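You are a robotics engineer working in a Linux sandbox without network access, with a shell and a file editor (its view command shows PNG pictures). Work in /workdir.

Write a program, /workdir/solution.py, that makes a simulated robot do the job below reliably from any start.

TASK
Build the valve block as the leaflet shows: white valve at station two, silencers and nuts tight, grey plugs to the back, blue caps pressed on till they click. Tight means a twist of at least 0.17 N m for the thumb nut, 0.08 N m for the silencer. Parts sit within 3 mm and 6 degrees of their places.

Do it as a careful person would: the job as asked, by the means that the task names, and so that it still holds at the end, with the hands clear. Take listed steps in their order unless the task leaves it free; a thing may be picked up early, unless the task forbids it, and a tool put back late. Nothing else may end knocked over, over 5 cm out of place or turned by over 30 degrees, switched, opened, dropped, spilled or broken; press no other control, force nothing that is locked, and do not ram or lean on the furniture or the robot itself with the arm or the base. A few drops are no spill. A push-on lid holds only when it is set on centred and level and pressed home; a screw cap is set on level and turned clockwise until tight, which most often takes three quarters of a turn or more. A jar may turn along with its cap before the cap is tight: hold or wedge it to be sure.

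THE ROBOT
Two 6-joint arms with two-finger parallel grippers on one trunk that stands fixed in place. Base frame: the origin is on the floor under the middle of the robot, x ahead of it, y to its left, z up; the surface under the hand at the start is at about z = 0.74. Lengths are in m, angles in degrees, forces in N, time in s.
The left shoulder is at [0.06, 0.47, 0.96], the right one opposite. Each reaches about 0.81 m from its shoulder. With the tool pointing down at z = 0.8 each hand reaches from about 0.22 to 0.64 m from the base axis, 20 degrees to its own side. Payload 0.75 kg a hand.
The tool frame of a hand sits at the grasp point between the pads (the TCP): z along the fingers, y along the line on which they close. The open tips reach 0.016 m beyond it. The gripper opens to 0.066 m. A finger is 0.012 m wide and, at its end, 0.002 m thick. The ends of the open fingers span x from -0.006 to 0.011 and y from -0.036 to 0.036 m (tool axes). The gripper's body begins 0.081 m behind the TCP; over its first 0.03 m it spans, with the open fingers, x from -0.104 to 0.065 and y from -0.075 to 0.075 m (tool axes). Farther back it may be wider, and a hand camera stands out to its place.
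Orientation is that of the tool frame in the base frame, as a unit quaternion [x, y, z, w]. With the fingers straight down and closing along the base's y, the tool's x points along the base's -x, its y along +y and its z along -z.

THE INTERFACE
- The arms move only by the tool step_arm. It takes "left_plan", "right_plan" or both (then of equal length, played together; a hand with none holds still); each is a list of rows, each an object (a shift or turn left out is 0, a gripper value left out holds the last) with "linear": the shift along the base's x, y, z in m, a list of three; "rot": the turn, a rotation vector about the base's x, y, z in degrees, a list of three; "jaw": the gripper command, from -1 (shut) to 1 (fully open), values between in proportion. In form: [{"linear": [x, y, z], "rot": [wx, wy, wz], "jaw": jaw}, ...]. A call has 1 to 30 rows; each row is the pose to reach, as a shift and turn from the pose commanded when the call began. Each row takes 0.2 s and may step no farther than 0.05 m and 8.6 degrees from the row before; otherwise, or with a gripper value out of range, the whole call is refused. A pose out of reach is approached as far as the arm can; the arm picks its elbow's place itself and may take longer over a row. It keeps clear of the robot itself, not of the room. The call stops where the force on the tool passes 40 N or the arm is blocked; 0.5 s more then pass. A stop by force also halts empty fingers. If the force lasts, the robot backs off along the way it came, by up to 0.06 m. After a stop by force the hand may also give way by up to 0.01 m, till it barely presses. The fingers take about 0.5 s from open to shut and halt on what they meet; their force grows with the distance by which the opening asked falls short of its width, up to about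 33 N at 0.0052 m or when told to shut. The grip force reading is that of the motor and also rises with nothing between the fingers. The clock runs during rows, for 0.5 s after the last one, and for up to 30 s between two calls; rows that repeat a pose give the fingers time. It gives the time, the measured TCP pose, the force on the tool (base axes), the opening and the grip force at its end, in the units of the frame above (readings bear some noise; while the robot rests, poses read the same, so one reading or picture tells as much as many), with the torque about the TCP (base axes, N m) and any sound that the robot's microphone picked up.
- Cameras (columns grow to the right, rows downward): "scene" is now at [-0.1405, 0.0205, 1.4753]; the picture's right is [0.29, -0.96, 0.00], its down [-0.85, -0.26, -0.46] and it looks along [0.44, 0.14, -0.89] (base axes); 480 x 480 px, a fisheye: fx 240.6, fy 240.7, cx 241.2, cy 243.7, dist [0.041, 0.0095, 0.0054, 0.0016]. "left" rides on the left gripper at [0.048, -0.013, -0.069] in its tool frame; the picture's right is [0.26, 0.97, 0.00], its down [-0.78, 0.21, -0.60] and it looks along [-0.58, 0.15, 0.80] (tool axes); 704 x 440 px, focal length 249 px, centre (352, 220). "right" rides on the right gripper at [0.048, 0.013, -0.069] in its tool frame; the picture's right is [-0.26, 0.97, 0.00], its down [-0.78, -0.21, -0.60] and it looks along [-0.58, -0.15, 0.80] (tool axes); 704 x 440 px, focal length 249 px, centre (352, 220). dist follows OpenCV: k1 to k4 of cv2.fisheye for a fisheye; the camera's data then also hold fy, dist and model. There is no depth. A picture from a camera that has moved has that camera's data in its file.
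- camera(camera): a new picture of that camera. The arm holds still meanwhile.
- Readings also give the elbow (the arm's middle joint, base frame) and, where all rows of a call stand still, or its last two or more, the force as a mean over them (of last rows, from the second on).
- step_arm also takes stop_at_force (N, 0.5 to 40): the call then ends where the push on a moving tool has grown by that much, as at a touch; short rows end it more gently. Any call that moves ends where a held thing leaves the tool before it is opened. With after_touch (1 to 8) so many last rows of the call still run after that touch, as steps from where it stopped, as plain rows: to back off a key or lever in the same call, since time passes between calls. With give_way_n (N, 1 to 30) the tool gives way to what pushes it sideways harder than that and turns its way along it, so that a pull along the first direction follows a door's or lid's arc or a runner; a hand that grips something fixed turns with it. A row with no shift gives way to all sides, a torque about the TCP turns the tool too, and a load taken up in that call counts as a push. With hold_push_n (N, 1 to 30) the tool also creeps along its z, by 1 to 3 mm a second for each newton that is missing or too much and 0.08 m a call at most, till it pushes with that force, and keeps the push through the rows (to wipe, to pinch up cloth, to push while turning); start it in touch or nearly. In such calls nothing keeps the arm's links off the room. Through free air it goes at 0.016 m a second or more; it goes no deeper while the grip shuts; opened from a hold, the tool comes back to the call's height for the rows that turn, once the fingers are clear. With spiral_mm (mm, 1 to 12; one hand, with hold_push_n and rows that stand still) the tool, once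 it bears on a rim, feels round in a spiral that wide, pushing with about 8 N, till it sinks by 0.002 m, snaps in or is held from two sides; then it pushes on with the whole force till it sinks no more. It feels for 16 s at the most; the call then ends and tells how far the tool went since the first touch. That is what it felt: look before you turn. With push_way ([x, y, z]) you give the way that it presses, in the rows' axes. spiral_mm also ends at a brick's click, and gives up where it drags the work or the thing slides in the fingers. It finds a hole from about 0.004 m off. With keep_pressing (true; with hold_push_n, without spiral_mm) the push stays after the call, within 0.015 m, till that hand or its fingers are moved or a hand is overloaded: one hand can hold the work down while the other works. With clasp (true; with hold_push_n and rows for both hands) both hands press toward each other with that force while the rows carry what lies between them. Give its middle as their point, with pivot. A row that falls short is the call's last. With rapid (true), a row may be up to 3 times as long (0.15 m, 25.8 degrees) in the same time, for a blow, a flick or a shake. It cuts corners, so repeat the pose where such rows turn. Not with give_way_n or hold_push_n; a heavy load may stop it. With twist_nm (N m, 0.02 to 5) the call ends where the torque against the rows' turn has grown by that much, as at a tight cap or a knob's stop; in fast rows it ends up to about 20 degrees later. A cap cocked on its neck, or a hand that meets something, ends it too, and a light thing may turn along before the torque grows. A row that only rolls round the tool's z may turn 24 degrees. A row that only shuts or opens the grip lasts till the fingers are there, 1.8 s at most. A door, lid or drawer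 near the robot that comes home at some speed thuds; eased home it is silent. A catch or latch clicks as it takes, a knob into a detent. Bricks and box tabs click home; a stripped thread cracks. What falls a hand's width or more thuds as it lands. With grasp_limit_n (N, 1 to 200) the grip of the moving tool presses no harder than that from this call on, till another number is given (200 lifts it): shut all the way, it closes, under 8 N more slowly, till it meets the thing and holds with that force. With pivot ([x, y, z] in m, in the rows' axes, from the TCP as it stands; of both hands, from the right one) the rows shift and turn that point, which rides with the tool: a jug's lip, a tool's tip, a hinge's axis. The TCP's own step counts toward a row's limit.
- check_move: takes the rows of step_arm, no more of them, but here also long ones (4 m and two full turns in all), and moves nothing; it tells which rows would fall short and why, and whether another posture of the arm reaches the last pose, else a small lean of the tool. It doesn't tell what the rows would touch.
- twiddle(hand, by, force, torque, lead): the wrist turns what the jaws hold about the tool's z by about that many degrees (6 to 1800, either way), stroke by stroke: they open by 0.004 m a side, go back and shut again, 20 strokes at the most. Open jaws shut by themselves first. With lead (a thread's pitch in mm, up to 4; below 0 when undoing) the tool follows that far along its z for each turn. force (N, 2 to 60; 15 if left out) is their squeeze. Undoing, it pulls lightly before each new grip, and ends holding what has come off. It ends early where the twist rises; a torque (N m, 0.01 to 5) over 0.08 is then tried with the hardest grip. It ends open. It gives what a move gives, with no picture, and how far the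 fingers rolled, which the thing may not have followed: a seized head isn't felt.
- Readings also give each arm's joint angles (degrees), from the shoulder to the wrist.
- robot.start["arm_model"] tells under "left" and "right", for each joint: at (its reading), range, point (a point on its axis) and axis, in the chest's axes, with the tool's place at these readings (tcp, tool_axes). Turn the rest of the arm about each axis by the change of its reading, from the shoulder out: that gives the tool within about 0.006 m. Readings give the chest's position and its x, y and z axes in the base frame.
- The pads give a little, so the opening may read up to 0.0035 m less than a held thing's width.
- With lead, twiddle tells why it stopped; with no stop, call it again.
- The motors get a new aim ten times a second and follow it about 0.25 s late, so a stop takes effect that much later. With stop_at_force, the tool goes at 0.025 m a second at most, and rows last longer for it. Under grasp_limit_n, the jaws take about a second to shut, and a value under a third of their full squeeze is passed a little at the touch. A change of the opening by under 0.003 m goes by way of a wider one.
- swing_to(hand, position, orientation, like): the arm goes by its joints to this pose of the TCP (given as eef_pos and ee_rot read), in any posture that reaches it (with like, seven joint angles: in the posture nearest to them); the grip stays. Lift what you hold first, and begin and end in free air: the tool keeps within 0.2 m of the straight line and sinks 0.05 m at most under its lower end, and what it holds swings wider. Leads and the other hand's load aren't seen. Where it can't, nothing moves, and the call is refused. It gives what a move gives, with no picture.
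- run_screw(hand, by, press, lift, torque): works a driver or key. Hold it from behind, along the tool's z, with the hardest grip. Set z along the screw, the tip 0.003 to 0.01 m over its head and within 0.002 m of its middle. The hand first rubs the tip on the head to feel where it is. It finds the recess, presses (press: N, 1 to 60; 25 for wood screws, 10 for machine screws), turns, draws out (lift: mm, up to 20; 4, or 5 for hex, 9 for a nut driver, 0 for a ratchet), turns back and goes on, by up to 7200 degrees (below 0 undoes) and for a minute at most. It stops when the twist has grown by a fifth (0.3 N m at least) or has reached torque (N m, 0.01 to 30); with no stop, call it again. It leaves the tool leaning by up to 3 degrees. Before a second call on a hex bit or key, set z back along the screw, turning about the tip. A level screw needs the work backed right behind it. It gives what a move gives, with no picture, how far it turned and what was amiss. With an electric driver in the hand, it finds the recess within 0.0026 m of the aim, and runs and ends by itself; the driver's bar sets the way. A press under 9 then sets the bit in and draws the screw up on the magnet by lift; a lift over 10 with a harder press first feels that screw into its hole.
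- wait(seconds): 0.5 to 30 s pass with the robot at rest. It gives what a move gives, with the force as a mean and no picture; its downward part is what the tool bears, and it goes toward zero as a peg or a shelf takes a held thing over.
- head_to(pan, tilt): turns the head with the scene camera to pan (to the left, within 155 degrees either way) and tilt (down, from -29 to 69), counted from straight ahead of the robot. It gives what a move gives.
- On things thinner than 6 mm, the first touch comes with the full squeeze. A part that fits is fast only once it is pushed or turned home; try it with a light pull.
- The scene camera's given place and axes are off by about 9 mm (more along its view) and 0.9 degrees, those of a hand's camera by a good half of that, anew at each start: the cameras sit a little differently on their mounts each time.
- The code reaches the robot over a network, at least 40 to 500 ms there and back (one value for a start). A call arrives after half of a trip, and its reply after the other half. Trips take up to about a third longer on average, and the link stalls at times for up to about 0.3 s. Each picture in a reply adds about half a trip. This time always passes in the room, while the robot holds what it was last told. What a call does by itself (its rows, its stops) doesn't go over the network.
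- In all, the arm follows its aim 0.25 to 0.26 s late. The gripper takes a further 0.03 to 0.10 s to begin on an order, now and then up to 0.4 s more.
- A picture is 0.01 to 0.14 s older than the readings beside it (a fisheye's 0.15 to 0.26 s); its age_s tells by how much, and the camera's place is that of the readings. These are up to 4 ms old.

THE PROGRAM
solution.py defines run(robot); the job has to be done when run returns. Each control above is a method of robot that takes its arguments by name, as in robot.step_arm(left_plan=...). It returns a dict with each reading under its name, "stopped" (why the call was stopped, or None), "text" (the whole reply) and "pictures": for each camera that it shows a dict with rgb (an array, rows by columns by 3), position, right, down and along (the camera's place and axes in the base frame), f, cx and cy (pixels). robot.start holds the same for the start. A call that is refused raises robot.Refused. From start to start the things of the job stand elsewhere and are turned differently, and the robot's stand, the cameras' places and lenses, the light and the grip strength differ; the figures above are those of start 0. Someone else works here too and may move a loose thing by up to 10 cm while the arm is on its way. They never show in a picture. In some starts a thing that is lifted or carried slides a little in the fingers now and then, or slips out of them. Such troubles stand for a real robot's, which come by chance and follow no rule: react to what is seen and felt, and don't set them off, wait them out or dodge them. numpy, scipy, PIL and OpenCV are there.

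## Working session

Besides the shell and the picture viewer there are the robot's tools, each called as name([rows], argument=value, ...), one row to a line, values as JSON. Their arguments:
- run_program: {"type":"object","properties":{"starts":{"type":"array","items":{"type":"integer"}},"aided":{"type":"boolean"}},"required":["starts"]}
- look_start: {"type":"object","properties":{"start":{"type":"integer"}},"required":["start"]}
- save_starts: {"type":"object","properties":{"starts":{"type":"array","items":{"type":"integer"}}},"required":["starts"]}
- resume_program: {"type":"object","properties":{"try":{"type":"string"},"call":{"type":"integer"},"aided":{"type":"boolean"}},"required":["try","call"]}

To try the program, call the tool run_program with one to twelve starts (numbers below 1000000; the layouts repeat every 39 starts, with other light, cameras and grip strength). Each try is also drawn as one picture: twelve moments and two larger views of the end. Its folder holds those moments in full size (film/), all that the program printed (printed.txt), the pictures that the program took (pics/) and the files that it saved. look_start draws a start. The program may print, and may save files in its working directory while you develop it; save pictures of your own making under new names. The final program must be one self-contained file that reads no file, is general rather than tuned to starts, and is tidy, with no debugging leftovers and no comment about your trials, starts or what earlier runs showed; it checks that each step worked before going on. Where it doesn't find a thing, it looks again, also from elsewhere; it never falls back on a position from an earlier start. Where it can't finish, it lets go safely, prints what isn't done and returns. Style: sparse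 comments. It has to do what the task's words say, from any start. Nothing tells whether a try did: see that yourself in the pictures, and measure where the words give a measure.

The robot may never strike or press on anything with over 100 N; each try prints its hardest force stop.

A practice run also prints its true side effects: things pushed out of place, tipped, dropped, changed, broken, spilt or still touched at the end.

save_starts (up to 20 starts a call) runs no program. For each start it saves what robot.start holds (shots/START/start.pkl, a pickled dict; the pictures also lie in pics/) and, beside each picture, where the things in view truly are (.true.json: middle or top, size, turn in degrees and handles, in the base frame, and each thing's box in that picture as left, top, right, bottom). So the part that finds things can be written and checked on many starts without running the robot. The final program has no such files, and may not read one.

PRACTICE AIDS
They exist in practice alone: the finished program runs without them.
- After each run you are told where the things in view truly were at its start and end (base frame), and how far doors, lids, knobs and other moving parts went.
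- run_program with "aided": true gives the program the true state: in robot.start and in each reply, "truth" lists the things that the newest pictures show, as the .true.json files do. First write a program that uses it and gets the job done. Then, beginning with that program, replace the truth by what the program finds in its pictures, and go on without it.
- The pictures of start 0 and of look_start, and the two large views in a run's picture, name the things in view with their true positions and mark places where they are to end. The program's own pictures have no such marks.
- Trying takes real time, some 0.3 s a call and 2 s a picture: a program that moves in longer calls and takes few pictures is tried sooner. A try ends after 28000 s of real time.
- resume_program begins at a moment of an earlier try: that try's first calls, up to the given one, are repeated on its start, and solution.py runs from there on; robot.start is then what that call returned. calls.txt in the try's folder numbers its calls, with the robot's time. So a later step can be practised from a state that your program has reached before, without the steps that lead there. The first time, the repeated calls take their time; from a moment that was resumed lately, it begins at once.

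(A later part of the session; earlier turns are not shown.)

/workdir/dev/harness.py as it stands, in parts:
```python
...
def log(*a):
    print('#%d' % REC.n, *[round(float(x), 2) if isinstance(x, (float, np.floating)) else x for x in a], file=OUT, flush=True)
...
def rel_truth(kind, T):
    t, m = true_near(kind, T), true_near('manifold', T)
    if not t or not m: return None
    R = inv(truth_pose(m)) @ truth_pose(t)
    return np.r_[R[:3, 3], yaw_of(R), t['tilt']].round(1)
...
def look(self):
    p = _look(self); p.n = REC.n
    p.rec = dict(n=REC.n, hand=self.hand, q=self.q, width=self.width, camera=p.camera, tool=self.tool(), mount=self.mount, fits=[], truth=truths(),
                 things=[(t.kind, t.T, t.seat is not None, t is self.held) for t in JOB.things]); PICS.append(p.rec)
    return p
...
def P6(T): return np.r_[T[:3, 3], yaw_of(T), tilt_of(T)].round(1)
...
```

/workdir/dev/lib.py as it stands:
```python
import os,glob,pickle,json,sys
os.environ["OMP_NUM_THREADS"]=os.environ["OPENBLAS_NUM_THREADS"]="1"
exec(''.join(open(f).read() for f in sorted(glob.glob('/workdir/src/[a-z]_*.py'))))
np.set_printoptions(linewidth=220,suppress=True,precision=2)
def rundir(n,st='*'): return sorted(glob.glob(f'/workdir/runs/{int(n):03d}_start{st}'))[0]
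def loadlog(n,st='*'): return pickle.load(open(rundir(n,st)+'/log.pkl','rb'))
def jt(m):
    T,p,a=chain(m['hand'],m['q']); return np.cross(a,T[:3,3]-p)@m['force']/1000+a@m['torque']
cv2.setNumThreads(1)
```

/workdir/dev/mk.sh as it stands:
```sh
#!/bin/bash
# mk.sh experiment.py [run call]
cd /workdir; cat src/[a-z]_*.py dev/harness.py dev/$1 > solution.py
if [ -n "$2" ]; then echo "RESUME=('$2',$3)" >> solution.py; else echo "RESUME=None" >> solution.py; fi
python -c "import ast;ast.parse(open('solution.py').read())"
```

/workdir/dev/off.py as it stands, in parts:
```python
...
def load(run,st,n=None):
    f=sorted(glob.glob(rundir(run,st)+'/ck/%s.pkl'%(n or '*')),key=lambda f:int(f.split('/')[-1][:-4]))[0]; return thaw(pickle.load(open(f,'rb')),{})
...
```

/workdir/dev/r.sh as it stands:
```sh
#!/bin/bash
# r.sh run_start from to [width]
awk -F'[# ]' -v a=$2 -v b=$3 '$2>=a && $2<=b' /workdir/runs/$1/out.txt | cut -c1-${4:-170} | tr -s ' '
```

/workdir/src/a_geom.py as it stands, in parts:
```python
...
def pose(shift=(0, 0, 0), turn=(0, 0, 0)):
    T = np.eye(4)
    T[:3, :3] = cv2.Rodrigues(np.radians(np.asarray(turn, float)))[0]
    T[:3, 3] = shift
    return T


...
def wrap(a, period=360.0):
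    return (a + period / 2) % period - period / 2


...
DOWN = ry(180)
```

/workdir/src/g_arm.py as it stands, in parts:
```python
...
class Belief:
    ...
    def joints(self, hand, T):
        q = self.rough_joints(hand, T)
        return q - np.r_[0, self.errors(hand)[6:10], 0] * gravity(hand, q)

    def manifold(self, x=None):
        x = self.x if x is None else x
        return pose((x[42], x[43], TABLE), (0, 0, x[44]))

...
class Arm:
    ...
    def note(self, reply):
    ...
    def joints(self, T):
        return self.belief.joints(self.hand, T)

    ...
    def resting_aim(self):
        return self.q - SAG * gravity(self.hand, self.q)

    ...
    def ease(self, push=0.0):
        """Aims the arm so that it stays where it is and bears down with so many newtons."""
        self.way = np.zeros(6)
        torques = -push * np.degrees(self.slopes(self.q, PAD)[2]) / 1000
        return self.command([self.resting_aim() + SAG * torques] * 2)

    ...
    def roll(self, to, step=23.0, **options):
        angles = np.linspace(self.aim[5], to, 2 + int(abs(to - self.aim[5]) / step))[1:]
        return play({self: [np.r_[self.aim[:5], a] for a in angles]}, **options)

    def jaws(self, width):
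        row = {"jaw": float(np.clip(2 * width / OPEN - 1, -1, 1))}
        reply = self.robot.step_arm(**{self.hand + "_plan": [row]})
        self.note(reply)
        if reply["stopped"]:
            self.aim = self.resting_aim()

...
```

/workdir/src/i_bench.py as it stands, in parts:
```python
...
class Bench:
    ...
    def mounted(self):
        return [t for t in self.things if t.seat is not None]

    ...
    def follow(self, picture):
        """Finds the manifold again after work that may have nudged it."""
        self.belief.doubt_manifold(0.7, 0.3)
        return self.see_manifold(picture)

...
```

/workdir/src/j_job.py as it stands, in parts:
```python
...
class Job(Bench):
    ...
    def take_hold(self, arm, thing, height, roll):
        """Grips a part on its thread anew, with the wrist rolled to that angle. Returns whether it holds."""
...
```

```bash
cd /workdir/dev; cat calls.py; cat ex3.py; cat > tw.py <<'E'
import sys,pickle,numpy as np
run,a,b,name=sys.argv[1],int(sys.argv[2]),int(sys.argv[3]),sys.argv[4]
L=pickle.load(open(f'/workdir/runs/{run}/log.pkl','rb'))
M={m['n']:m for m in L['moves']}
for c in L['log']:
    if a<=c['n']<=b:
        r=c['r']
        if c['name']=='camera':
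            t=r.get('truth'); t=t['things'] if isinstance(t,dict) else t
            m=[x for x in t if x['name']=='valve manifold']
            print(c['n'],'CAM',[(x['yaw']-m[0]['yaw'],round(x['centre'][2]*1000)) for x in t if x['name']==name] if m else None, m and m[0]['yaw'])
        elif c['n'] in M and abs(M[c['n']]['aims'][-1][5]-M[c['n']]['aim0'][5])>3.5:
            m=M[c['n']]; print(c['n'],'roll aim %.1f->%.1f q %.1f->%.1f'%(m['aim0'][5],m['aims'][-1][5],m['q0'][5],m['q'][5]),'w',r[m['hand']+'_gripper_width'],'T',m['torque'],'F',m['force'],(m['stopped'] or '')[:60])
E
python tw.py 045_start117 420 503 silencer
```

```text
from lib import *
r=sys.argv[1].split(':'); a,b=int(sys.argv[2]),int(sys.argv[3]); only=sys.argv[4] if len(sys.argv)>4 else ''
L=loadlog(*r); M={m['n']:m for m in L['moves']}
for e in L['log']:
    if a<=e['n']<=b and e['name']!='camera' and 'clock' in e['r']:
        h='left' if 'left_plan' in e['k'] or e['k'].get('hand')=='left' else 'right'; r=e['r']; o={k:v for k,v in e['k'].items() if 'plan' not in k}; pl=e['k'].get(h+'_plan',[{}])
        what='jaw' if 'jaw' in pl[0] else 'n%d'%len(pl)
        s=' '.join(map(str,[e['n'],what,o or '',(np.array(r[h+'_eef_pos'])*1000).round(1).tolist(),'q6',r[h+'_joint angles'][6],'w',round(1000*r[h+'_gripper_width'],1),'g',round(r[h+'_grasp_force']),'F',np.round(r[h+'_contact_force']).astype(int).tolist(),'Tz',r[h+'_ft_torque'][2],(r['stopped'] or '')[20:50]])).replace(', ',' ')
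        if any(x in s for x in only.split(',')): print(s)
def main(job):
    arm = job.arms[0]
    for a in job.arms: a.note(REC.start); a.aim = a.resting_aim()
    thing = job.mounted()[0]
    def yaw():
        job.follow(arm.look()); return rel_truth('silencer', thing.T)
    def at(x, z, q6=-100, w=25):
        arm.ease(); arm.jaws(25); arm.roll(q6); yaw()
        point = np.array([x, 0, 14.])
        T = thing.T @ tr(z=z) @ DOWN @ tr(*-point)
        T = T @ yawed(point, q6 - arm.joints(T)[5])
        if w < 25: arm.lift(20); arm.jaws(w)
        arm.home_in(tr(z=-2.5) @ T, point, 0.6); arm.ease()
        return T, point
    def ny():
        y = yaw(); return None if y is None else y[3]
    across = min((arm.joints(job.manifold.T @ tr(-134, 8, 20) @ rz(a - 34) @ DOWN)[5] for a in (0, 180)), key=abs)
    at(1.5, 27, across + 30); log('start', ny()); arm.jaws(0); arm.roll(arm.aim[5] - 50, step=6)
    at(1.5, 27, across - 30); arm.jaws(0); out = []
    for k in range(20):
        arm.roll(arm.aim[5] + 4); t = [arm.torque[2]]
        for _ in range(3): arm.note(REC.wait(seconds=0.5)); t.append(arm.torque[2])
        arm.look(); y = rel_truth('silencer', thing.T)
        out.append('%s:%.2f' % (y is not None and y[3], np.mean(t)))
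    log(' '.join(out))
    for z, a in ((33, 0), (20, 0), (16, 0), (11, 0), (11, 10), (11, 0)):
        T, p = at(2, z, across - 16 + a); arm.jaws(0); w = arm.width; m = arm.miss(T, p)[:3].round(1); tz = []
        for k in range(4): arm.roll(arm.aim[5] + 8, step=6); tz.append((float(arm.torque[2]), round(arm.width, 1)))
        log('z', z, m, round(w, 1), tz, ny())
        arm.ease(); arm.jaws(25)
435 roll aim -162.6->165.0 q -162.6->164.3 w 0.0149 T [ 0.17 -0.11  0.07] F [-3.8 -5.1 -0.1] 
438 roll aim 164.3->-163.0 q 164.6->-162.0 w 0.0219 T [-0.08  0.17 -0.01] F [3.  2.9 0. ] 
439 CAM [(163.0, 784)] -84.0
450 roll aim -162.8->165.0 q -162.7->164.5 w 0.0149 T [ 0.17 -0.09  0.05] F [-2.3 -2.2  0.2] 
453 roll aim 164.5->-163.0 q 164.6->-162.7 w 0.0219 T [-0.04  0.08 -0.03] F [ 2.1  2.5 -1.1] 
454 CAM [(195.0, 783)] -84.0
460 roll aim -162.7->165.0 q -162.7->42.1 w 0.015 T [ 0.13 -0.24 -0.06] F [-5.9 -7.1 -0.7] stopped in row 10 (right hand): the torque grew by the amoun
463 roll aim 42.1->-64.6 q 41.6->-64.4 w 0.0219 T [-0.04  0.14 -0.02] F [ 3.8  3.6 -1.1] 
464 CAM [(23.0, 782)] -84.0
480 roll aim -64.2->-60.2 q -64.2->-60.7 w 0.015 T [ 0.04 -0.11  0.13] F [-4.  -4.2  0.1] 
481 roll aim -60.2->-56.2 q -60.7->-57.0 w 0.0149 T [-0.01  0.    0.16] F [-3.6 -3.9  0.7] 
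482 roll aim -56.2->-52.2 q -57.0->-53.1 w 0.015 T [-0.09  0.14  0.16] F [-2.2 -2.5  1.1] 
483 roll aim -52.2->-48.2 q -53.1->-49.4 w 0.015 T [-0.13  0.19  0.15] F [1.5 1.2 0. ] 
484 roll aim -48.2->-44.2 q -49.4->-45.2 w 0.0151 T [-0.16  0.17  0.18] F [ 1.   0.5 -0.8] 
485 roll aim -44.2->-40.2 q -45.2->-40.9 w 0.0151 T [-0.18  0.13  0.14] F [5.1 5.7 0.4] 
486 roll aim -40.2->-36.2 q -40.9->-36.8 w 0.0151 T [-0.2   0.18  0.08] F [5.8 3.9 0.3] 
489 roll aim -36.8->-64.6 q -36.8->-64.3 w 0.0221 T [-0.16  0.18  0.  ] F [ 1.2  1.2 -0.2] 
490 CAM [(23.0, 782)] -84.0
497 roll aim -64.3->-60.3 q -64.2->-61.3 w 0.015 T [-0.16  0.12  0.11] F [ 0.1  1.1 -1. ] 
498 roll aim -60.3->-56.3 q -61.3->-57.2 w 0.0149 T [-0.22  0.23  0.14] F [5.9 4.6 0.8] 
499 roll aim -56.3->-52.3 q -57.2->-53.7 w 0.015 T [-0.26  0.17  0.18] F [9.3 9.9 1. ] 
500 roll aim -52.3->-48.3 q -53.7->-49.1 w 0.015 T [ 0.13 -0.01  0.17] F [4.9 5.1 0.4] 
```

```bash
cd /workdir/dev; python tw.py 045_start117 225 345 silencer | cut -c1-130; python tw.py 045_start124 380 432 silencer | cut -c1-130
```

```text
227 roll aim -163.3->165.0 q -164.0->164.1 w 0.0149 T [-0.2  -0.13  0.04] F [-6.4  4.  -0.4] 
230 roll aim 164.1->-163.0 q 163.9->-162.6 w 0.0219 T [-0.01 -0.07 -0.03] F [-1.2 -1.  -0.6] 
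231 CAM [(213.0, 748), (166.0, 784)] -83.0
233 roll aim -163.0->165.0 q -163.5->163.7 w 0.0149 T [0.18 0.23 0.06] F [ 3.3 -2.4  0.3] 
236 roll aim 163.7->-163.0 q 163.2->-162.8 w 0.0219 T [0.19 0.22 0.03] F [ 2.1 -0.9  0.1] 
237 CAM [(213.0, 748), (199.0, 782)] -83.0
244 roll aim -163.0->165.0 q -163.0->-26.4 w 0.0149 T [ 0.07  0.03 -0.09] F [ 0.7 -0.3  0.1] stopped in row 7 (left hand): the tor
247 roll aim -26.4->30.6 q -26.7->29.4 w 0.0219 T [0.19 0.24 0.03] F [ 6.4 -4.9  0.1] 
248 CAM [(213.0, 748), (91.0, 782)] -83.0
259 roll aim 30.3->34.3 q 30.3->33.2 w 0.015 T [-0.15 -0.24  0.16] F [-5.8  2.8 -0.4] 
260 roll aim 34.3->38.3 q 33.2->37.5 w 0.0151 T [-0.09 -0.17  0.13] F [-3.2 -0.3  0.4] 
261 roll aim 38.3->42.3 q 37.5->41.2 w 0.0151 T [ 0.   -0.07  0.11] F [-2.5  0.8 -0.7] 
262 roll aim 42.3->46.3 q 41.2->45.6 w 0.0151 T [ 0.01 -0.09  0.11] F [-2.4  0.2  0. ] 
263 roll aim 46.3->50.3 q 45.6->49.6 w 0.015 T [-0.07 -0.15  0.02] F [-3.6  0.4  0. ] 
264 roll aim 50.3->54.3 q 49.6->53.8 w 0.015 T [-0.09 -0.15  0.02] F [-3.6 -0.5  0.5] 
265 roll aim 54.3->58.3 q 53.8->57.7 w 0.0149 T [-0.1  -0.17  0.06] F [-4.   0.5 -0.2] 
268 roll aim 57.7->-163.0 q 57.7->-162.1 w 0.0219 T [-0.07 -0.14 -0.05] F [-2.1  2.1 -0.9] 
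269 CAM [(213.0, 748), (91.0, 782)] -83.0
284 roll aim -163.0->165.0 q -163.0->-148.1 w 0.0151 T [ 0.06 -0.03 -0.07] F [-1.   1.1 -0.4] stopped in row 3 (left hand): the to
287 roll aim -148.1->30.6 q -149.9->27.8 w 0.0219 T [ 0.26  0.2  -0.04] F [ 6.3 -4.6  0.2] 
288 CAM [(213.0, 748)] -83.0
295 roll aim 30.6->34.6 q 30.6->33.6 w 0.0151 T [0.08 0.09 0.1 ] F [ 0.9 -2.1  0.3] 
296 roll aim 34.6->38.6 q 33.6->37.8 w 0.0151 T [ 0.03 -0.01  0.08] F [ 0.3 -2.6  0.3] 
297 roll aim 38.6->42.6 q 37.8->41.7 w 0.0151 T [0.07 0.1  0.07] F [ 3.8 -4.9  0.8] 
298 roll aim 42.6->46.6 q 41.7->46.2 w 0.015 T [0.04 0.08 0.08] F [ 4.2 -3.8 -0.1] 
299 roll aim 46.6->50.6 q 46.2->49.9 w 0.015 T [0.1  0.11 0.11] F [ 3.3 -3.5  0.9] 
300 roll aim 50.6->54.6 q 49.9->53.8 w 0.015 T [0.04 0.1  0.14] F [ 3.1 -3.3  1.1] 
301 roll aim 54.6->58.6 q 53.8->57.3 w 0.015 T [-0.04  0.    0.15] F [ 1.1 -1.3 -0.4] 
304 roll aim 57.3->30.6 q 57.2->31.1 w 0.0221 T [0.08 0.16 0.02] F [ 2.4 -2.1 -1.7] 
305 CAM [(213.0, 748), (94.0, 782)] -83.0
313 roll aim 30.7->34.7 q 30.3->33.6 w 0.0151 T [0.03 0.02 0.18] F [-1.2  0.1 -0.2] 
314 roll aim 34.7->38.7 q 33.6->37.7 w 0.0153 T [0.07 0.02 0.15] F [-1.4  0.3 -0.3] 
315 roll aim 38.7->42.7 q 37.7->41.5 w 0.0153 T [0.1  0.14 0.13] F [ 2.  -1.9  0.8] 
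316 roll aim 42.7->46.7 q 41.5->45.6 w 0.0153 T [0.04 0.05 0.14] F [-0.1  0.4  0. ] 
317 roll aim 46.7->50.7 q 45.6->49.8 w 0.0151 T [-0.07 -0.06  0.09] F [-4.1  2.8 -0.6] 
318 roll aim 50.7->54.7 q 49.8->53.7 w 0.0151 T [0.08 0.08 0.06] F [-1.6  0.2 -0.3] 
319 roll aim 54.7->58.7 q 53.7->57.6 w 0.0151 T [0.08 0.11 0.14] F [-2.5  1.3  0. ] 
322 roll aim 57.6->30.6 q 57.5->30.7 w 0.0221 T [0.12 0.27 0.09] F [ 3.7 -3.  -0.2] 
323 CAM [(213.0, 748), (91.0, 782)] -83.0
325 roll aim 30.6->34.6 q 30.6->33.7 w 0.0151 T [-0.11 -0.31  0.13] F [-5.1  3.  -0.6] 
326 roll aim 34.6->38.6 q 33.7->37.4 w 0.0151 T [0.2  0.22 0.2 ] F [-0.6 -0.1 -0.6] 
327 roll aim 38.6->42.6 q 37.4->41.8 w 0.0153 T [0.2  0.25 0.16] F [ 2.  -2.9  0. ] 
328 roll aim 42.6->46.6 q 41.8->45.9 w 0.0153 T [0.19 0.26 0.09] F [ 1.9 -2.  -0.6] 
329 roll aim 46.6->50.6 q 45.9->49.7 w 0.0151 T [0.19 0.23 0.11] F [ 1.9 -2.7 -0.2] 
330 roll aim 50.6->54.6 q 49.7->53.8 w 0.0151 T [0.14 0.21 0.1 ] F [ 1.8 -2.4 -0.2] 
331 roll aim 54.6->58.6 q 53.8->57.7 w 0.015 T [0.18 0.2  0.13] F [ 2.2 -2.2 -0.2] 
334 roll aim 57.7->30.6 q 57.7->30.8 w 0.0221 T [ 0.19  0.24 -0.01] F [ 1.2 -1.2  0.2] 
335 CAM [(213.0, 748), (91.0, 782)] -83.0
337 roll aim 30.6->34.6 q 30.6->33.2 w 0.0151 T [0.14 0.25 0.22] F [ 2.6 -2.6 -0.7] 
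338 roll aim 34.6->38.6 q 33.2->37.5 w 0.0151 T [0.12 0.2  0.17] F [ 0.5  0.4 -0.6] 
343 CAM [(213.0, 748)] -83.0
344 roll aim 38.7->33.2 q 38.6->33.1 w 0.0655 T [ 0.17 -0.25 -0.03] F [7.9 3.6 1.2] 
345 roll aim -31.8->6.3 q -32.1->5.9 w 0.0281 T [-0.1   0.22 -0.02] F [2.4 0.  5.4] 
380 roll aim 164.0->-163.0 q 163.6->-162.8 w 0.0221 T [-0.05  0.09  0.02] F [ 1.1 -0.6 -1.7] 
381 CAM [(225.0, 785)] -90.0
383 roll aim -163.0->165.0 q -163.0->164.0 w 0.015 T [ 0.15  0.05 -0.04] F [ 0.5 -0.4 -0.5] 
386 roll aim 164.0->-163.0 q 164.3->-162.3 w 0.0219 T [ 0.06 -0.05 -0.05] F [ 1.6  0.9 -1.3] 
387 CAM [(259.0, 784)] -90.0
397 roll aim -161.8->165.0 q -161.3->164.5 w 0.0147 T [0.05 0.32 0.04] F [-1.3 -0.6  1.2] 
400 roll aim 164.5->-163.0 q 164.8->-162.2 w 0.0219 T [-0.1   0.12  0.04] F [ 3.8  2.  -0.9] 
401 CAM [(-62.0, 782)] -91.0
409 roll aim -162.2->165.0 q -162.2->-41.7 w 0.0147 T [ 0.06  0.09 -0.13] F [-0.3 -0.3  2. ] stopped in row 7 (right hand): the to
412 roll aim -41.7->-74.4 q -42.2->-74.6 w 0.0219 T [-0.02 -0.05  0.01] F [ 0.1 -0.1 -0.4] 
413 CAM [(202.0, 782)] -92.0
422 roll aim -72.8->-68.8 q -72.7->-69.8 w 0.015 T [-0.04 -0.12  0.12] F [-1.4 -2.4 -0.8] 
423 roll aim -68.8->-64.8 q -69.8->-65.6 w 0.015 T [-0.16  0.22  0.14] F [-0.7 -1.  -0.1] 
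424 roll aim -64.8->-60.8 q -65.6->-62.1 w 0.0147 T [-0.14  0.25  0.2 ] F [ 0.7 -0.8 -0.1] 
425 roll aim -60.8->-56.8 q -62.1->-57.6 w 0.0147 T [ 0.16 -0.07  0.1 ] F [-2.9 -2.9  0.8] 
426 roll aim -56.8->-52.8 q -57.6->-54.0 w 0.0147 T [-0.15  0.27  0.22] F [ 1.2  0.4 -0.6] 
431 CAM [] -92.0
432 roll aim -53.4->-87.8 q -53.5->-88.1 w 0.066 T [ 0.05  0.17 -0.01] F [ 0.4 -0.4  3.1] 
```

```bash
cd /workdir/dev; python - <<'E'
import pickle
L=pickle.load(open('/workdir/runs/045_start117/log.pkl','rb'))
for c in L['log']:
    if c['n']==335:
        t=c['r']['truth']; t=t['things'] if isinstance(t,dict) else t
        for x in t:
            if x['name'] in('silencer','valve manifold'): print(x)
    if c['n'] in (337,338,244): print(c['r']['text'])
E
ls ../runs/045_start117; cat ../runs/045_start117/printed.txt | tail; for s in ../runs/045*; do python - $s <<'E'
import pickle,sys,numpy as np
L=pickle.load(open(sys.argv[1]+'/log.pkl','rb'))
g={h:np.median([c['r'][h+'_grasp_force'] for c in L['log'] if 'clock' in c['r'] and 0.0140<c['r'][h+'_gripper_width']<0.0156] or [0]) for h in('left','right')}
print(sys.argv[1][-3:],g)
E
done
```

```text
clock: 501.3
left_eef_pos: [0.4128, 0.174, 0.8036]
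left_ee_rot: [0.123, 0.992, -0.001, 0.01]
left_contact_force: [0.7, -0.3, 0.1]
left_ft_torque: [0.07, 0.03, -0.09]
left_gripper_width: 0.0149
left_grasp_force: 21.2
left_joint angles: [40.2, 33.1, 0.0, 92.7, -0.6, 53.2, 26.4]
left_elbow: [0.223, 0.3318, 1.179]
right_eef_pos: [0.2969, -0.6187, 1.0027]
right_ee_rot: [0.014, 1.0, 0.0, 0.027]
right_contact_force: [1.1, -0.7, 0.4]
right_ft_torque: [0.12, 0.15, 0.03]
right_gripper_width: 0.0281
right_grasp_force: 0.1
right_joint angles: [-33.3, -15.5, 0.0, 117.6, 1.7, 75.4, -32.1]
right_elbow: [0.041, -0.457, 1.265]
left joints allow a turn about the tool's z of: [200.0, -140.0]
chest position: [-0.0003, -0.0001, 0.9599]
chest axes: [[1.0, 0.0, 0.0], [0.0, 1.0, 0.0], [0.0, 0.0, 1.0]]
head pan, tilt: [-0.1, 50.1]
stopped in row 7 (left hand): the torque grew by the amount asked; the commanded pose is now the measured one
{'name': 'valve manifold', 'centre': [0.421, 0.042, 0.785], 'size': [0.316, 0.1, 0.091], 'yaw': -83.0, 'tilt': 0, 'foot_top_z': [0.74, 0.831]}
{'name': 'silencer', 'centre': [0.277, -0.267, 0.748], 'size': [0.02, 0.017, 0.038], 'yaw': 130.0, 'tilt': 91, 'foot_top_z': [0.739, 0.757]}
{'name': 'silencer', 'centre': [0.412, 0.175, 0.782], 'size': [0.02, 0.017, 0.038], 'yaw': 8.0, 'tilt': 0, 'foot_top_z': [0.763, 0.801]}
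clock: 595.4
left_eef_pos: [0.4124, 0.1739, 0.7993]
left_ee_rot: [0.604, 0.797, 0.008, 0.003]
left_contact_force: [2.6, -2.6, -0.7]
left_ft_torque: [0.14, 0.25, 0.22]
left_gripper_width: 0.0151
left_grasp_force: 21.1
left_joint angles: [40.5, 34.0, 0.0, 92.1, -1.2, 53.7, -33.2]
left_elbow: [0.2251, 0.329, 1.1759]
right_eef_pos: [0.2968, -0.6191, 1.0027]
right_ee_rot: [0.015, 0.999, -0.001, 0.028]
right_contact_force: [-0.3, -0.3, 0.1]
right_ft_torque: [-0.01, -0.02, -0.02]
right_gripper_width: 0.0281
right_grasp_force: 0.0
right_joint angles: [-33.4, -15.6, 0.0, 117.6, 1.7, 75.2, -32.1]
right_elbow: [0.041, -0.457, 1.265]
left joints allow a turn about the tool's z of: [140.0, -210.0]
chest position: [-0.0003, -0.0001, 0.9599]
chest axes: [[1.0, 0.0, 0.0], [0.0, 1.0, 0.0], [0.0, 0.0, 1.0]]
head pan, tilt: [-0.1, 50.1]
clock: 596.2
left_eef_pos: [0.4124, 0.1738, 0.7993]
left_ee_rot: [0.633, 0.774, 0.008, 0.002]
left_contact_force: [0.5, 0.4, -0.6]
left_ft_torque: [0.12, 0.2, 0.17]
left_gripper_width: 0.0151
left_grasp_force: 21.3
left_joint angles: [40.5, 34.0, 0.0, 92.1, -1.2, 53.7, -37.5]
left_elbow: [0.2251, 0.329, 1.1759]
right_eef_pos: [0.2968, -0.6191, 1.0027]
right_ee_rot: [0.015, 0.999, -0.001, 0.028]
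right_contact_force: [-0.5, -0.5, -0.7]
right_ft_torque: [0.01, 0.01, -0.01]
right_gripper_width: 0.0281
right_grasp_force: 0.0
right_joint angles: [-33.4, -15.6, 0.0, 117.6, 1.7, 75.2, -32.1]
right_elbow: [0.041, -0.457, 1.265]
left joints allow a turn about the tool's z of: [130.0, -210.0]
chest position: [-0.0003, -0.0001, 0.9599]
chest axes: [[1.0, 0.0, 0.0], [0.0, 1.0, 0.0], [0.0, 0.0, 1.0]]
head pan, tilt: [-0.1, 50.1]
calls.txt
ck
film
film.png
log.pkl
out.txt
pics
printed.txt
solution.py
117 {'left': np.float64(21.0), 'right': np.float64(21.0)}
118 {'left': np.float64(26.0), 'right': np.float64(26.1)}
119 {'left': np.float64(25.9), 'right': np.float64(26.0)}
120 {'left': np.float64(33.0), 'right': np.float64(33.0)}
121 {'left': np.float64(31.0), 'right': np.float64(31.0)}
122 {'left': np.float64(33.0), 'right': np.float64(33.0)}
123 {'left': np.float64(32.9), 'right': np.float64(32.9)}
124 {'left': np.float64(32.9), 'right': np.float64(33.0)}
126 {'left': np.float64(31.0), 'right': np.float64(31.0)}
127 {'left': np.float64(30.0), 'right': np.float64(29.95)}
128 {'left': np.float64(33.1), 'right': np.float64(32.95)}
129 {'left': np.float64(33.0), 'right': np.float64(33.0)}
```

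```bash
cd /workdir/runs; for d in 033* 034* 035* 036* 037*; do echo == $d; tail -12 $d/out.txt | cut -c1-420; done
```

```text
== 033_start8
#657   home 9 [-3.4 -2.3 -3.4  0.6 -0.1 -1.1] [ 0.  -0.  -2.7  0.4  0.1  0. ]
#659    >> twiddle ['fingers rolled: 33.0', 'strokes: 2', 'stopped: the twist at the wrist rose to the torque asked for']
#659 0.17 0, -0.0, 0.96]|chest axes: [[1.0, 0.0, 0.0], [0.0, 1.0, 0.0], [0.0, 0.0, 1.0]]|head pan, tilt: [-0.1, 50.0]|fingers rolled: 33.0|strokes: 2|stopped: the twist at the wrist rose to the torque asked for
#663    nut [-98.1 -15.9  78.   28.    0. ]
#667    >> twiddle ['fingers rolled: 90.0', 'strokes: 2']
#667 0.25 ]|right_elbow: [0.0369, -0.4571, 1.2651]|chest position: [-0.0, -0.0, 0.96]|chest axes: [[1.0, 0.0, 0.0], [0.0, 1.0, 0.0], [0.0, 0.0, 1.0]]|head pan, tilt: [-0.1, 50.0]|fingers rolled: 90.0|strokes: 2
#671    nut [-98.1 -16.9  78.   28.    0. ]
#681   home 8 [  3.    5.3 -22.8   0.4  -0.4   0.6] [ 0.1 -0.3 -1.9 -0.2 -0.3 -0.1]
#687 push 25 [ 2.2  1.4 11.6] [0.11 0.13 0.12 0.07] 20.0 [-5.  -5.3  1.2 -0.2 -0.2 70.3]
#693    nut [-98.1 -16.9  78.   28.    0. ]
#705 push 36 [ 7.6 -3.2 17.8] [0.17 0.17 0.16 0.2 ] 20.0 [-4.1 -8.5  1.2 -0.4 -0.4 70. ]
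#711    nut [-98.1 -16.9  78.   27.    0. ]
== 034_start8
#715    nut undone [-97.3 -16.1  78.   74.    0. ]
#719    nut [-97.3 -16.1  78.   74.    0. ]
#735   home 16 [-0.4 -1.  -3.   0.1 -0.7 -1.5] [-0.3 -0.3 -3.3 -0.2 -0.4  0. ]
#742    nut [-97.3 -16.1  78.   33.    0. ]
#752    >> step_arm ['stopped in row 3 (left hand): the force on the tool passed its limit at 48 N (the readings are from after the stop)']
#752 push 70 0 [ 0.  -0.5  3.6] [-0.6 -1.4  0.6 -0.1 -0.2 -0.2]
#753    rolled None [-4.1  5.2 -1.7] 0.04 23.4 17.8 [-0.4 -3.   0.4 -0.4 -0.1 23.3]
#760    nut [-97.3 -16.1  78.   33.    0. ]
#770   home 10 [ -1.9  -1.5 -35.6  -0.4  -0.   -0.2] [-0.5  0.   0.5  0.1 -0.1  0. ]
#773 undo -0.05
#776    nut undone [-97.3 -16.1  78.   72.    0. ]
#780    nut [-97.3 -16.1  78.   72.    0. ]
== 035_start8
#693 slow [(0.22, 22.9, 21.8, [5.0, -5.0], 31.0)]
#717   home 7 [ -1.   -4.  -12.2   0.2  -0.5  -0.7] [-0.3 -0.2 -0.3  0.4 -0.3  0.2]
#735   home 10 [ 1.2  2.5 -3.4  0.7 -0.7 -0.1] [ 0.6 -0.1 -3.6  0.2 -0.7 -0. ]
#752   home 9 [-0.8 -0.9 -3.7  0.1 -0.5 -0.7] [-0.4  0.4 -3.4 -0.2  0.   0.1]
#756 deep [(0.27, 21.1, 21.1, [1.0, 2.0], 21.0), (0.36, 21.5, 21.5, [-0.0, -1.0], 16.0), (0.42, 21.5, 21.1, [0.0, 1.0], 12.0)]
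#774   home 11 [ 1.8  1.8 -5.8 -0.3 -0.4 -0. ] [-0.1 -0.5 -3.2 -0.2 -0.1  0. ]
#797   home 16 [ 0.3  0.5 -3.6 -0.2  0.1 -0.2] [-0.1  0.  -0.9  0.  -0.3  0.1]
#816   home 11 [-1.1  0.6 -1.1  0.2 -0.2 -0.4] [-0.1 -0.3 -1.5  0.1 -0.2 -0. ]
#843 short [(0.21, 22.9, 22.9, [-0.0, -1.0], 13.0), (0.25, 22.9, 22.9, [-1.0, -1.0], 13.0), (0.18, 22.9, 22.9, [-2.0, -1.0], 13.0), (0.23, 22.9, 22.9, [-1.0, -1.0], 13.0)]
#857   home 8 [-1.1  0.7 -1.1  0.5 -0.3 -0.1] [ 0.2 -0.2 -3.7  0.  -0.1 -0. ]
#875   home 11 [ 1.5  2.7 -0.   0.3 -0.4 -0.5] [ 0.1  0.5 -0.5  0.1  0.   0.1]
#879 high [(0.1, 22.9, 22.9, [1.0, -1.0], 13.0)]
== 036_start8
#582   home 9 [-1.4 -5.  -4.7 -0.6 -0.9 -0.5] [ 0.4 -0.6 -2.7  0.1  0.   0.2]
#587 z -1 [ 0.8 -1.9 -0.3] 22.6 [0.18, 0.2] 29.0
#606   home 13 [ 0.3 -4.9 -6.8 -1.  -0.4  0.2] [ 0.7 -0.5 -0.5 -0.2 -0.1  0.1]
#611 z -2 [ 0.1 -0.8  2.3] 21.5 [0.39, 0.51] 20.0
#626 z -3 [-0.5  1.3  1.2] 21.5 [0.41, 0.43] 18.0
#643 z -4 [ 0.  -0.8  2.1] 21.1 [0.39, 0.32] 16.0
#657   home 8 [ 0.2 -2.3 -1.6 -0.  -0.4  0.3] [ 0.1 -0.2 -3.1  0.2 -0.3  0.1]
#662 z -6 [ 0.  -0.4 -0.3] 21.1 [0.4, 0.34] 13.0
#679   home 11 [ 2.5 -2.3 -1.3  0.9 -1.  -0.7] [ 0.2 -0.7 -3.1  0.  -0.2 -0. ]
#684 z -9 [ 1.  -3.5  2.5] 20.0 [0.18, 0.36] 12.0
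#708   home 18 [ 2.5 -8.8  1.5 -0.9 -0.9 -0.4] [ 0.3 -0.3 -2.9  0.2  0.2  0.1]
#713 z -12 [-0.2  0.3 -1.8] 20.0 [0.24, 0.37] 11.0
== 037_start8
#149 start None
#165   home 10 [-0.1 -0.3 -3.6  0.3  0.4  0.5] [-0.5  0.2 -1.5  0.1 -0.2  0.1]
#267 False:0.04 False:0.04 False:0.06 False:0.07 False:0.00 False:0.03 False:0.05 False:0.02 False:0.12 False:0.11 False:0.12 False:0.14 False:0.14 False:0.18 False:0.21 False:0.20 False:0.22 False:0.20 False:0.15 False:0.08
#282 z 33 [-0.3  0.4 -0.9] 14.8 [(0.09, 14.8), (0.06, 14.4), (0.21, 14.4), (0.2, 14.8)] None
#301 z 20 [-0.9 -0.7  0.4] 15.2 [(0.07, 15.2), (0.11, 15.2), (0.18, 15.2), (0.18, 15.2)] None
#318 z 16 [-0.8 -1.2 -0.2] 15.5 [(0.1, 15.5), (0.09, 15.2), (0.18, 15.2), (0.13, 15.5)] None
#337 z 11 [0.1 0.1 0.2] 18.1 [(0.11, 18.1), (0.03, 17.8), (0.05, 16.6), (0.18, 16.3)] None
#366   home 23 [ 3.1  0.5 -1.3  1.4 -1.1 -0.3] [ 0.6  0.6 -1.3  1.3 -0.3  0.2]
#373 z 11 [ 0.6  1.4 -2.4] 17.8 [(0.02, 17.4), (0.02, 16.6), (0.27, 16.3), (0.36, 16.6)] None
#389 z 11 [ 0.8  0.5 -1.3] 18.1 [(0.12, 18.1), (0.04, 17.8), (-0.01, 16.6), (0.15, 16.3)] None
```

```bash
cd /workdir/dev; ls ../runs/045_start117/ck; ./r.sh 045_start117 150 360 | grep -E 'CK|MOVE|SITS'; cat > ex3.py <<'E'
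def main(job):
    arm = job.arms[0]
    for a in job.arms: a.note(REC.start); a.aim = a.resting_aim()
    thing = job.mounted()[0]
    across = wrap(arm.joints(job.manifold.T @ pose(thing.seat[:3, 3]) @ DOWN)[5], 180)
    def yaw():
        arm.ease(); arm.jaws(25); job.follow(arm.look()); return rel_truth('silencer', thing.T), P6(job.manifold.T)
    for z in (27, 24, 18):
      for tw in (0.08, 0.11, 0.14, 0.17, 0.2):
        ok = job.take_hold(arm, thing, z, across - 14)
        q0 = arm.q[5]
        r = arm.roll(across + 20, step=4, twist_nm=tw)
        log('z', z, 'tw', tw, ok, bool(r), round(arm.q[5] - q0), arm.torque[2], yaw())
E
./mk.sh ex3.py 045_start117 343
```

```text
1004.pkl
1036.pkl
1061.pkl
1087.pkl
1113.pkl
1146.pkl
343.pkl
42.pkl
505.pkl
534.pkl
563.pkl
588.pkl
625.pkl
652.pkl
682.pkl
810.pkl
909.pkl
941.pkl
974.pkl
#168 MOVE silencer right w 16 [ 386. -356. 740. 0. 0.] lean 0 -> [280. -50. 740. 30. 0.] lean 0 [63. 38. 89. 1. 51. 5.]
#191 MOVE silencer left w 16 [278. -51. 740. 30. 0.] lean 0 -> seat -134.0 lean 0 [-40. 34. 91. 1. 54. 15.]
#343 SITS silencer 0.8 [ 0.3 -0.1 -0.1 0. 0.3] truth [ 289.1 -180.6 -1. -147. 91. ]
#343 CK 601 cpu 131 mb 268
#343 MOVE silencer right w 16 [ 293. -257. 749. -51. 92.] lean 6 -> [ 416. -199. 749. -120. 92.] lean 5 [38. 36. 98. 8. 46. 66.]
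```

resume_program(try="045_start117", call=343, aided=true)

```text
start 117: the program ran to its end; ended at 830 s after 207 calls; force stops 0; side effects: none; picture: runs/046_start117/film.png
truly, at the start (base frame, m): valve manifold middle [0.514, 0.014, 0.785], turned -101.0 degrees; seal plate middle [0.583, -0.327, 0.757], turned -113.0 degrees; clamp bar middle [0.519, -0.3, 0.76], turned -113.0 degrees; solenoid valve middle [0.537, 0.294, 0.772], turned 94.0 degrees; valve coil middle [0.495, 0.35, 0.754], turned 102.0 degrees; solenoid valve middle [0.364, 0.109, 0.772], turned -13.0 degrees; valve coil middle [0.444, 0.239, 0.754], turned 161.0 degrees; solenoid valve middle [0.534, 0.396, 0.772], turned -98.0 degrees; valve coil middle [0.371, 0.345, 0.754], turned 30.0 degrees; solenoid valve middle [0.496, 0.512, 0.772], turned 0.0 degrees; valve coil middle [0.291, 0.157, 0.754], turned -68.0 degrees; coil cap middle [0.33, 0.203, 0.746], turned -66.0 degrees; coil cap middle [0.308, 0.113, 0.746], turned 161.0 degrees; coil cap middle [0.398, -0.036, 0.746], turned -162.0 degrees; thumb nut middle [0.309, -0.08, 0.747], turned -165.0 degrees; silencer middle [0.277, -0.267, 0.748], turned 130.0 degrees
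truly, at the end (base frame, m): valve manifold middle [0.421, 0.042, 0.785], turned -83.0 degrees; seal plate middle [0.583, -0.327, 0.757], turned -113.0 degrees; clamp bar middle [0.519, -0.3, 0.76], turned -113.0 degrees; solenoid valve middle [0.537, 0.294, 0.772], turned 94.0 degrees; valve coil middle [0.495, 0.35, 0.754], turned 102.0 degrees; solenoid valve middle [0.307, 0.03, 0.772], turned -150.0 degrees; valve coil middle [0.444, 0.239, 0.754], turned 161.0 degrees; solenoid valve middle [0.534, 0.396, 0.772], turned -98.0 degrees; valve coil middle [0.371, 0.345, 0.754], turned 30.0 degrees; solenoid valve middle [0.496, 0.512, 0.772], turned 0.0 degrees; valve coil middle [0.291, 0.157, 0.754], turned -68.0 degrees; coil cap middle [0.33, 0.203, 0.746], turned -66.0 degrees; coil cap middle [0.459, -0.237, 0.746], turned 169.0 degrees; silencer middle [0.277, -0.267, 0.748], turned 130.0 degrees; thumb nut middle [0.41, -0.287, 0.747], turned 143.0 degrees; silencer middle [0.411, 0.175, 0.782], turned 8.0 degrees
```

```bash
cd /workdir/runs; grep -v home 046*/out.txt | tr -s ' ' | cut -c1-170
```

```text
#360 z 27 tw 0.08 True True 2 -0.02 (array([ 289.1, -180.6, -1. , -147. , 91. ]), array([423.5, 40.2, 740. , -83.1, 0. ]))
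#369 z 27 tw 0.11 True True 3 -0.1 (array([ 289.1, -180.6, -1. , -147. , 91. ]), array([423.4, 40.3, 740. , -83.1, 0. ]))
#378 z 27 tw 0.14 True False 33 0.21 (array([ 289.1, -180.6, -1. , -147. , 91. ]), array([423.4, 40.2, 740. , -83.1, 0. ]))
#406 z 27 tw 0.17 True False 33 0.15 (array([ 289.1, -180.6, -1. , -147. , 91. ]), array([423.4, 40.1, 740. , -83.1, 0. ]))
#415 z 27 tw 0.2 True False 33 0.11 (array([ 289.1, -180.6, -1. , -147. , 91. ]), array([423.3, 40.2, 740. , -83.1, 0. ]))
#431 z 24 tw 0.08 True True 9 -0.12 (array([ 289.1, -180.6, -1. , -147. , 91. ]), array([423.3, 40.2, 740. , -83. , 0. ]))
#440 z 24 tw 0.11 True True 7 -0.08 (array([ 289.1, -180.6, -1. , -147. , 91. ]), array([423.2, 40.4, 740. , -83. , 0. ]))
#449 z 24 tw 0.14 True False 33 0.13 (array([ 289.1, -180.6, -1. , -147. , 91. ]), array([423.1, 40. , 740. , -83. , 0. ]))
#458 z 24 tw 0.17 True False 34 0.1 (array([ 289.1, -180.6, -1. , -147. , 91. ]), array([423. , 40.1, 740. , -83. , 0. ]))
#472 z 24 tw 0.2 True False 33 0.15 (array([ 289.1, -180.6, -1. , -147. , 91. ]), array([422.8, 40.1, 740. , -83. , 0. ]))
#495 z 18 tw 0.08 True True 3 -0.05 (array([ 289.1, -180.6, -1. , -147. , 91. ]), array([422.9, 40.4, 740. , -82.9, 0. ]))
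#504 z 18 tw 0.11 True True 4 -0.08 (array([ 289.1, -180.6, -1. , -147. , 91. ]), array([423. , 40.2, 740. , -82.9, 0. ]))
#513 z 18 tw 0.14 True False 33 0.15 (array([ 289.1, -180.6, -1. , -147. , 91. ]), array([422.8, 40.2, 740. , -82.9, 0. ]))
#527 z 18 tw 0.17 True False 33 0.15 (array([ 289.1, -180.6, -1. , -147. , 91. ]), array([422.7, 40.1, 740. , -82.9, 0. ]))
#550 z 18 tw 0.2 True False 33 0.15 (array([ 289.1, -180.6, -1. , -147. , 91. ]), array([422.8, 40.4, 740. , -82.8, 0. ]))
```

```bash
cd /workdir/runs; for f in 04[0135]*/out.txt; do grep -B1 'SITS bar' $f | grep -A1 ' at ' | tr -s ' ' | cut -c1-100 | paste - - | grep at | sed "s/^/${f:0:12} /" | cut -c1-170; done
```

```text
045_start117 #677 at [ -0.5 -0.3 -0.7 179.8 0.3] truth [-0.7 0. -1. -0. 0. ] F [11. 13. 13.]	#682 SITS bar 0.84 [-0. 0.2 0.1 -0.1 0.2] truth [ -0.7 -16. 68. -0. 0. ]
045_start118 #557 at [ -1.4 0.7 -0.2 179.9 0.7] truth [-0.4 0.9 -1. 0. 1. ] F [ 0. -0. 11.]	#562 SITS bar 0.8 [-0. -0.4 0.2 -0.1 0.2] truth [ -0.4 -15.1 68. 0. 0. ]
045_start119 #398 at [-1.8 1.1 6. 0. 1.1] truth [ -1.4 0.8 8. -180. 0. ] F [-2. -1. 22.]	#403 SITS bar 0.85 [-0.1 0.3 8.2 -0.1 0.2] truth [ -1.4 -15.2 77. -180. 0. ]
045_start119 --	#446 at [-1.5 0.1 -2. -0. 0.6] truth [ -0.3 -0.1 -1. -180. 0. ] F [-2. -4. 7.]
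045_start120 #615 at [ -1.1 0.5 -0.6 179.8 0.3] truth [-0.7 0. -1. 0. 0. ] F [ 7. 10. 15.]	#620 SITS bar 0.76 [ 0. -0.4 0. -0.1 0.2] truth [ -0.7 -16. 68. 0. 0. ]
045_start121 #597 at [ -0.9 -0.1 -0.8 -179.9 0.7] truth [-0.4 0. -1. -0. 0. ] F [-3. -3. 11.]	#602 SITS bar 0.89 [-0. 0.1 0.2 0.1 0.2] truth [ -0.4 -16. 68. -0. 0. ]
045_start122 #449 at [0.3 0.7 7.6 0. 0.5] truth [ -0.6 0. 8. 180. 0. ] F [-18. -22. 19.]	#454 SITS bar 0.88 [ 0. 0.6 8.2 -0. 0.2] truth [ -0.6 -16. 77. 180. 0. ]
045_start122 --	#520 at [1.5 0.8 5.3 0.3 1. ] truth [ -1.5 1. 8. 180. 1. ] F [ 4. 5. 20.]
045_start122 #555 at [-0.7 0.7 -2. -0. 0.9] truth [ -0.6 0. -1. 180. 0. ] F [ 2. 2. 11.]	#560 SITS bar 0.88 [ 0. 0.2 0.1 -0.3 0.2] truth [ -0.6 -16. 68. 180. 0. ]
045_start123 #640 at [ -1.6 0.7 -1. 180. 0.6] truth [-0.3 1. -1. 0. 0. ] F [ 4. 5. 14.]	#645 SITS bar 0.86 [ 0. -0. -0.4 -0. 0.1] truth [ -0.3 -16. 68. 0. 0. ]
045_start124 #709 at [ -0.9 0.4 -0.7 -179.9 0.2] truth [-0.4 0. -1. -0. 0. ] F [ 5. 3. 18.]	#714 SITS bar 0.76 [-0. -0.2 0. 0. 0.2] truth [ -0.4 -16. 68. -0. 0. ]
045_start126 #583 at [ 0. 0.3 -0.1 -0.1 0.9] truth [ 0.3 1. -1. -179. 0. ] F [ 2. -1. 18.]	#588 SITS bar 0.77 [-0.1 0.2 0.4 0.2 0.2] truth [ 0.3 -15. 68. -179. 0. ]
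045_start127 #491 at [ -0.9 -0.2 -0.4 179.8 0.3] truth [-1.3 0. -1. 0. 0. ] F [ 6. 6. 15.]	#496 SITS bar 0.81 [-0. 0. -0.1 -0.1 0.2] truth [ -1.3 -16. 68. 0. 0. ]
045_start128 #548 at [-0.7 0.1 -0.6 0.2 0.5] truth [ -1.2 -0.1 -1. 180. 1. ] F [-11. -16. 7.]	#553 SITS bar 0.88 [-0.1 0.3 -0.4 0.1 0.4] truth [ -1.2 -16.1 68. 180. 0. ]
045_start129 #641 at [ 0. 0.8 -2.4 -179.8 1.3] truth [-1.4 -0.1 -1. -1. 1. ] F [ -8. -14. 7.]	#646 SITS bar 0.86 [ 0. -0.3 -0.4 -0.1 0.2] truth [ -0.4 -16. 68. -0. 0. ]sed: -e expression #1, char 18: unknown option to 's'
sed: -e expression #1, char 18: unknown option to 's'
sed: -e expression #1, char 18: unknown option to 's'
sed: -e expression #1, char 18: unknown option to 's'
sed: -e expression #1, char 18: unknown option to 's'
sed: -e expression #1, char 18: unknown option to 's'
sed: -e expression #1, char 18: unknown option to 's'
sed: -e expression #1, char 18: unknown option to 's'
sed: -e expression #1, char 18: unknown option to 's'
sed: -e expression #1, char 18: unknown option to 's'
sed: -e expression #1, char 18: unknown option to 's'
sed: -e expression #1, char 18: unknown option to 's'
sed: -e expression #1, char 18: unknown option to 's'
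sed: -e expression #1, char 18: unknown option to 's'
sed: -e expression #1, char 18: unknown option to 's'
sed: -e expression #1, char 18: unknown option to 's'
sed: -e expression #1, char 18: unknown option to 's'
sed: -e expression #1, char 18: unknown option to 's'
sed: -e expression #1, char 18: unknown option to 's'
sed: -e expression #1, char 18: unknown option to 's'
sed: -e expression #1, char 18: unknown option to 's'
sed: -e expression #1, char 18: unknown option to 's'
sed: -e expression #1, char 18: unknown option to 's'
sed: -e expression #1, char 18: unknown option to 's'
sed: -e expression #1, char 18: unknown option to 's'
sed: -e expression #1, char 18: unknown option to 's'
sed: -e expression #1, char 18: unknown option to 's'
sed: -e expression #1, char 18: unknown option to 's'
sed: -e expression #1, char 18: unknown option to 's'
sed: -e expression #1, char 18: unknown option to 's'
sed: -e expression #1, char 18: unknown option to 's'
sed: -e expression #1, char 18: unknown option to 's'
```

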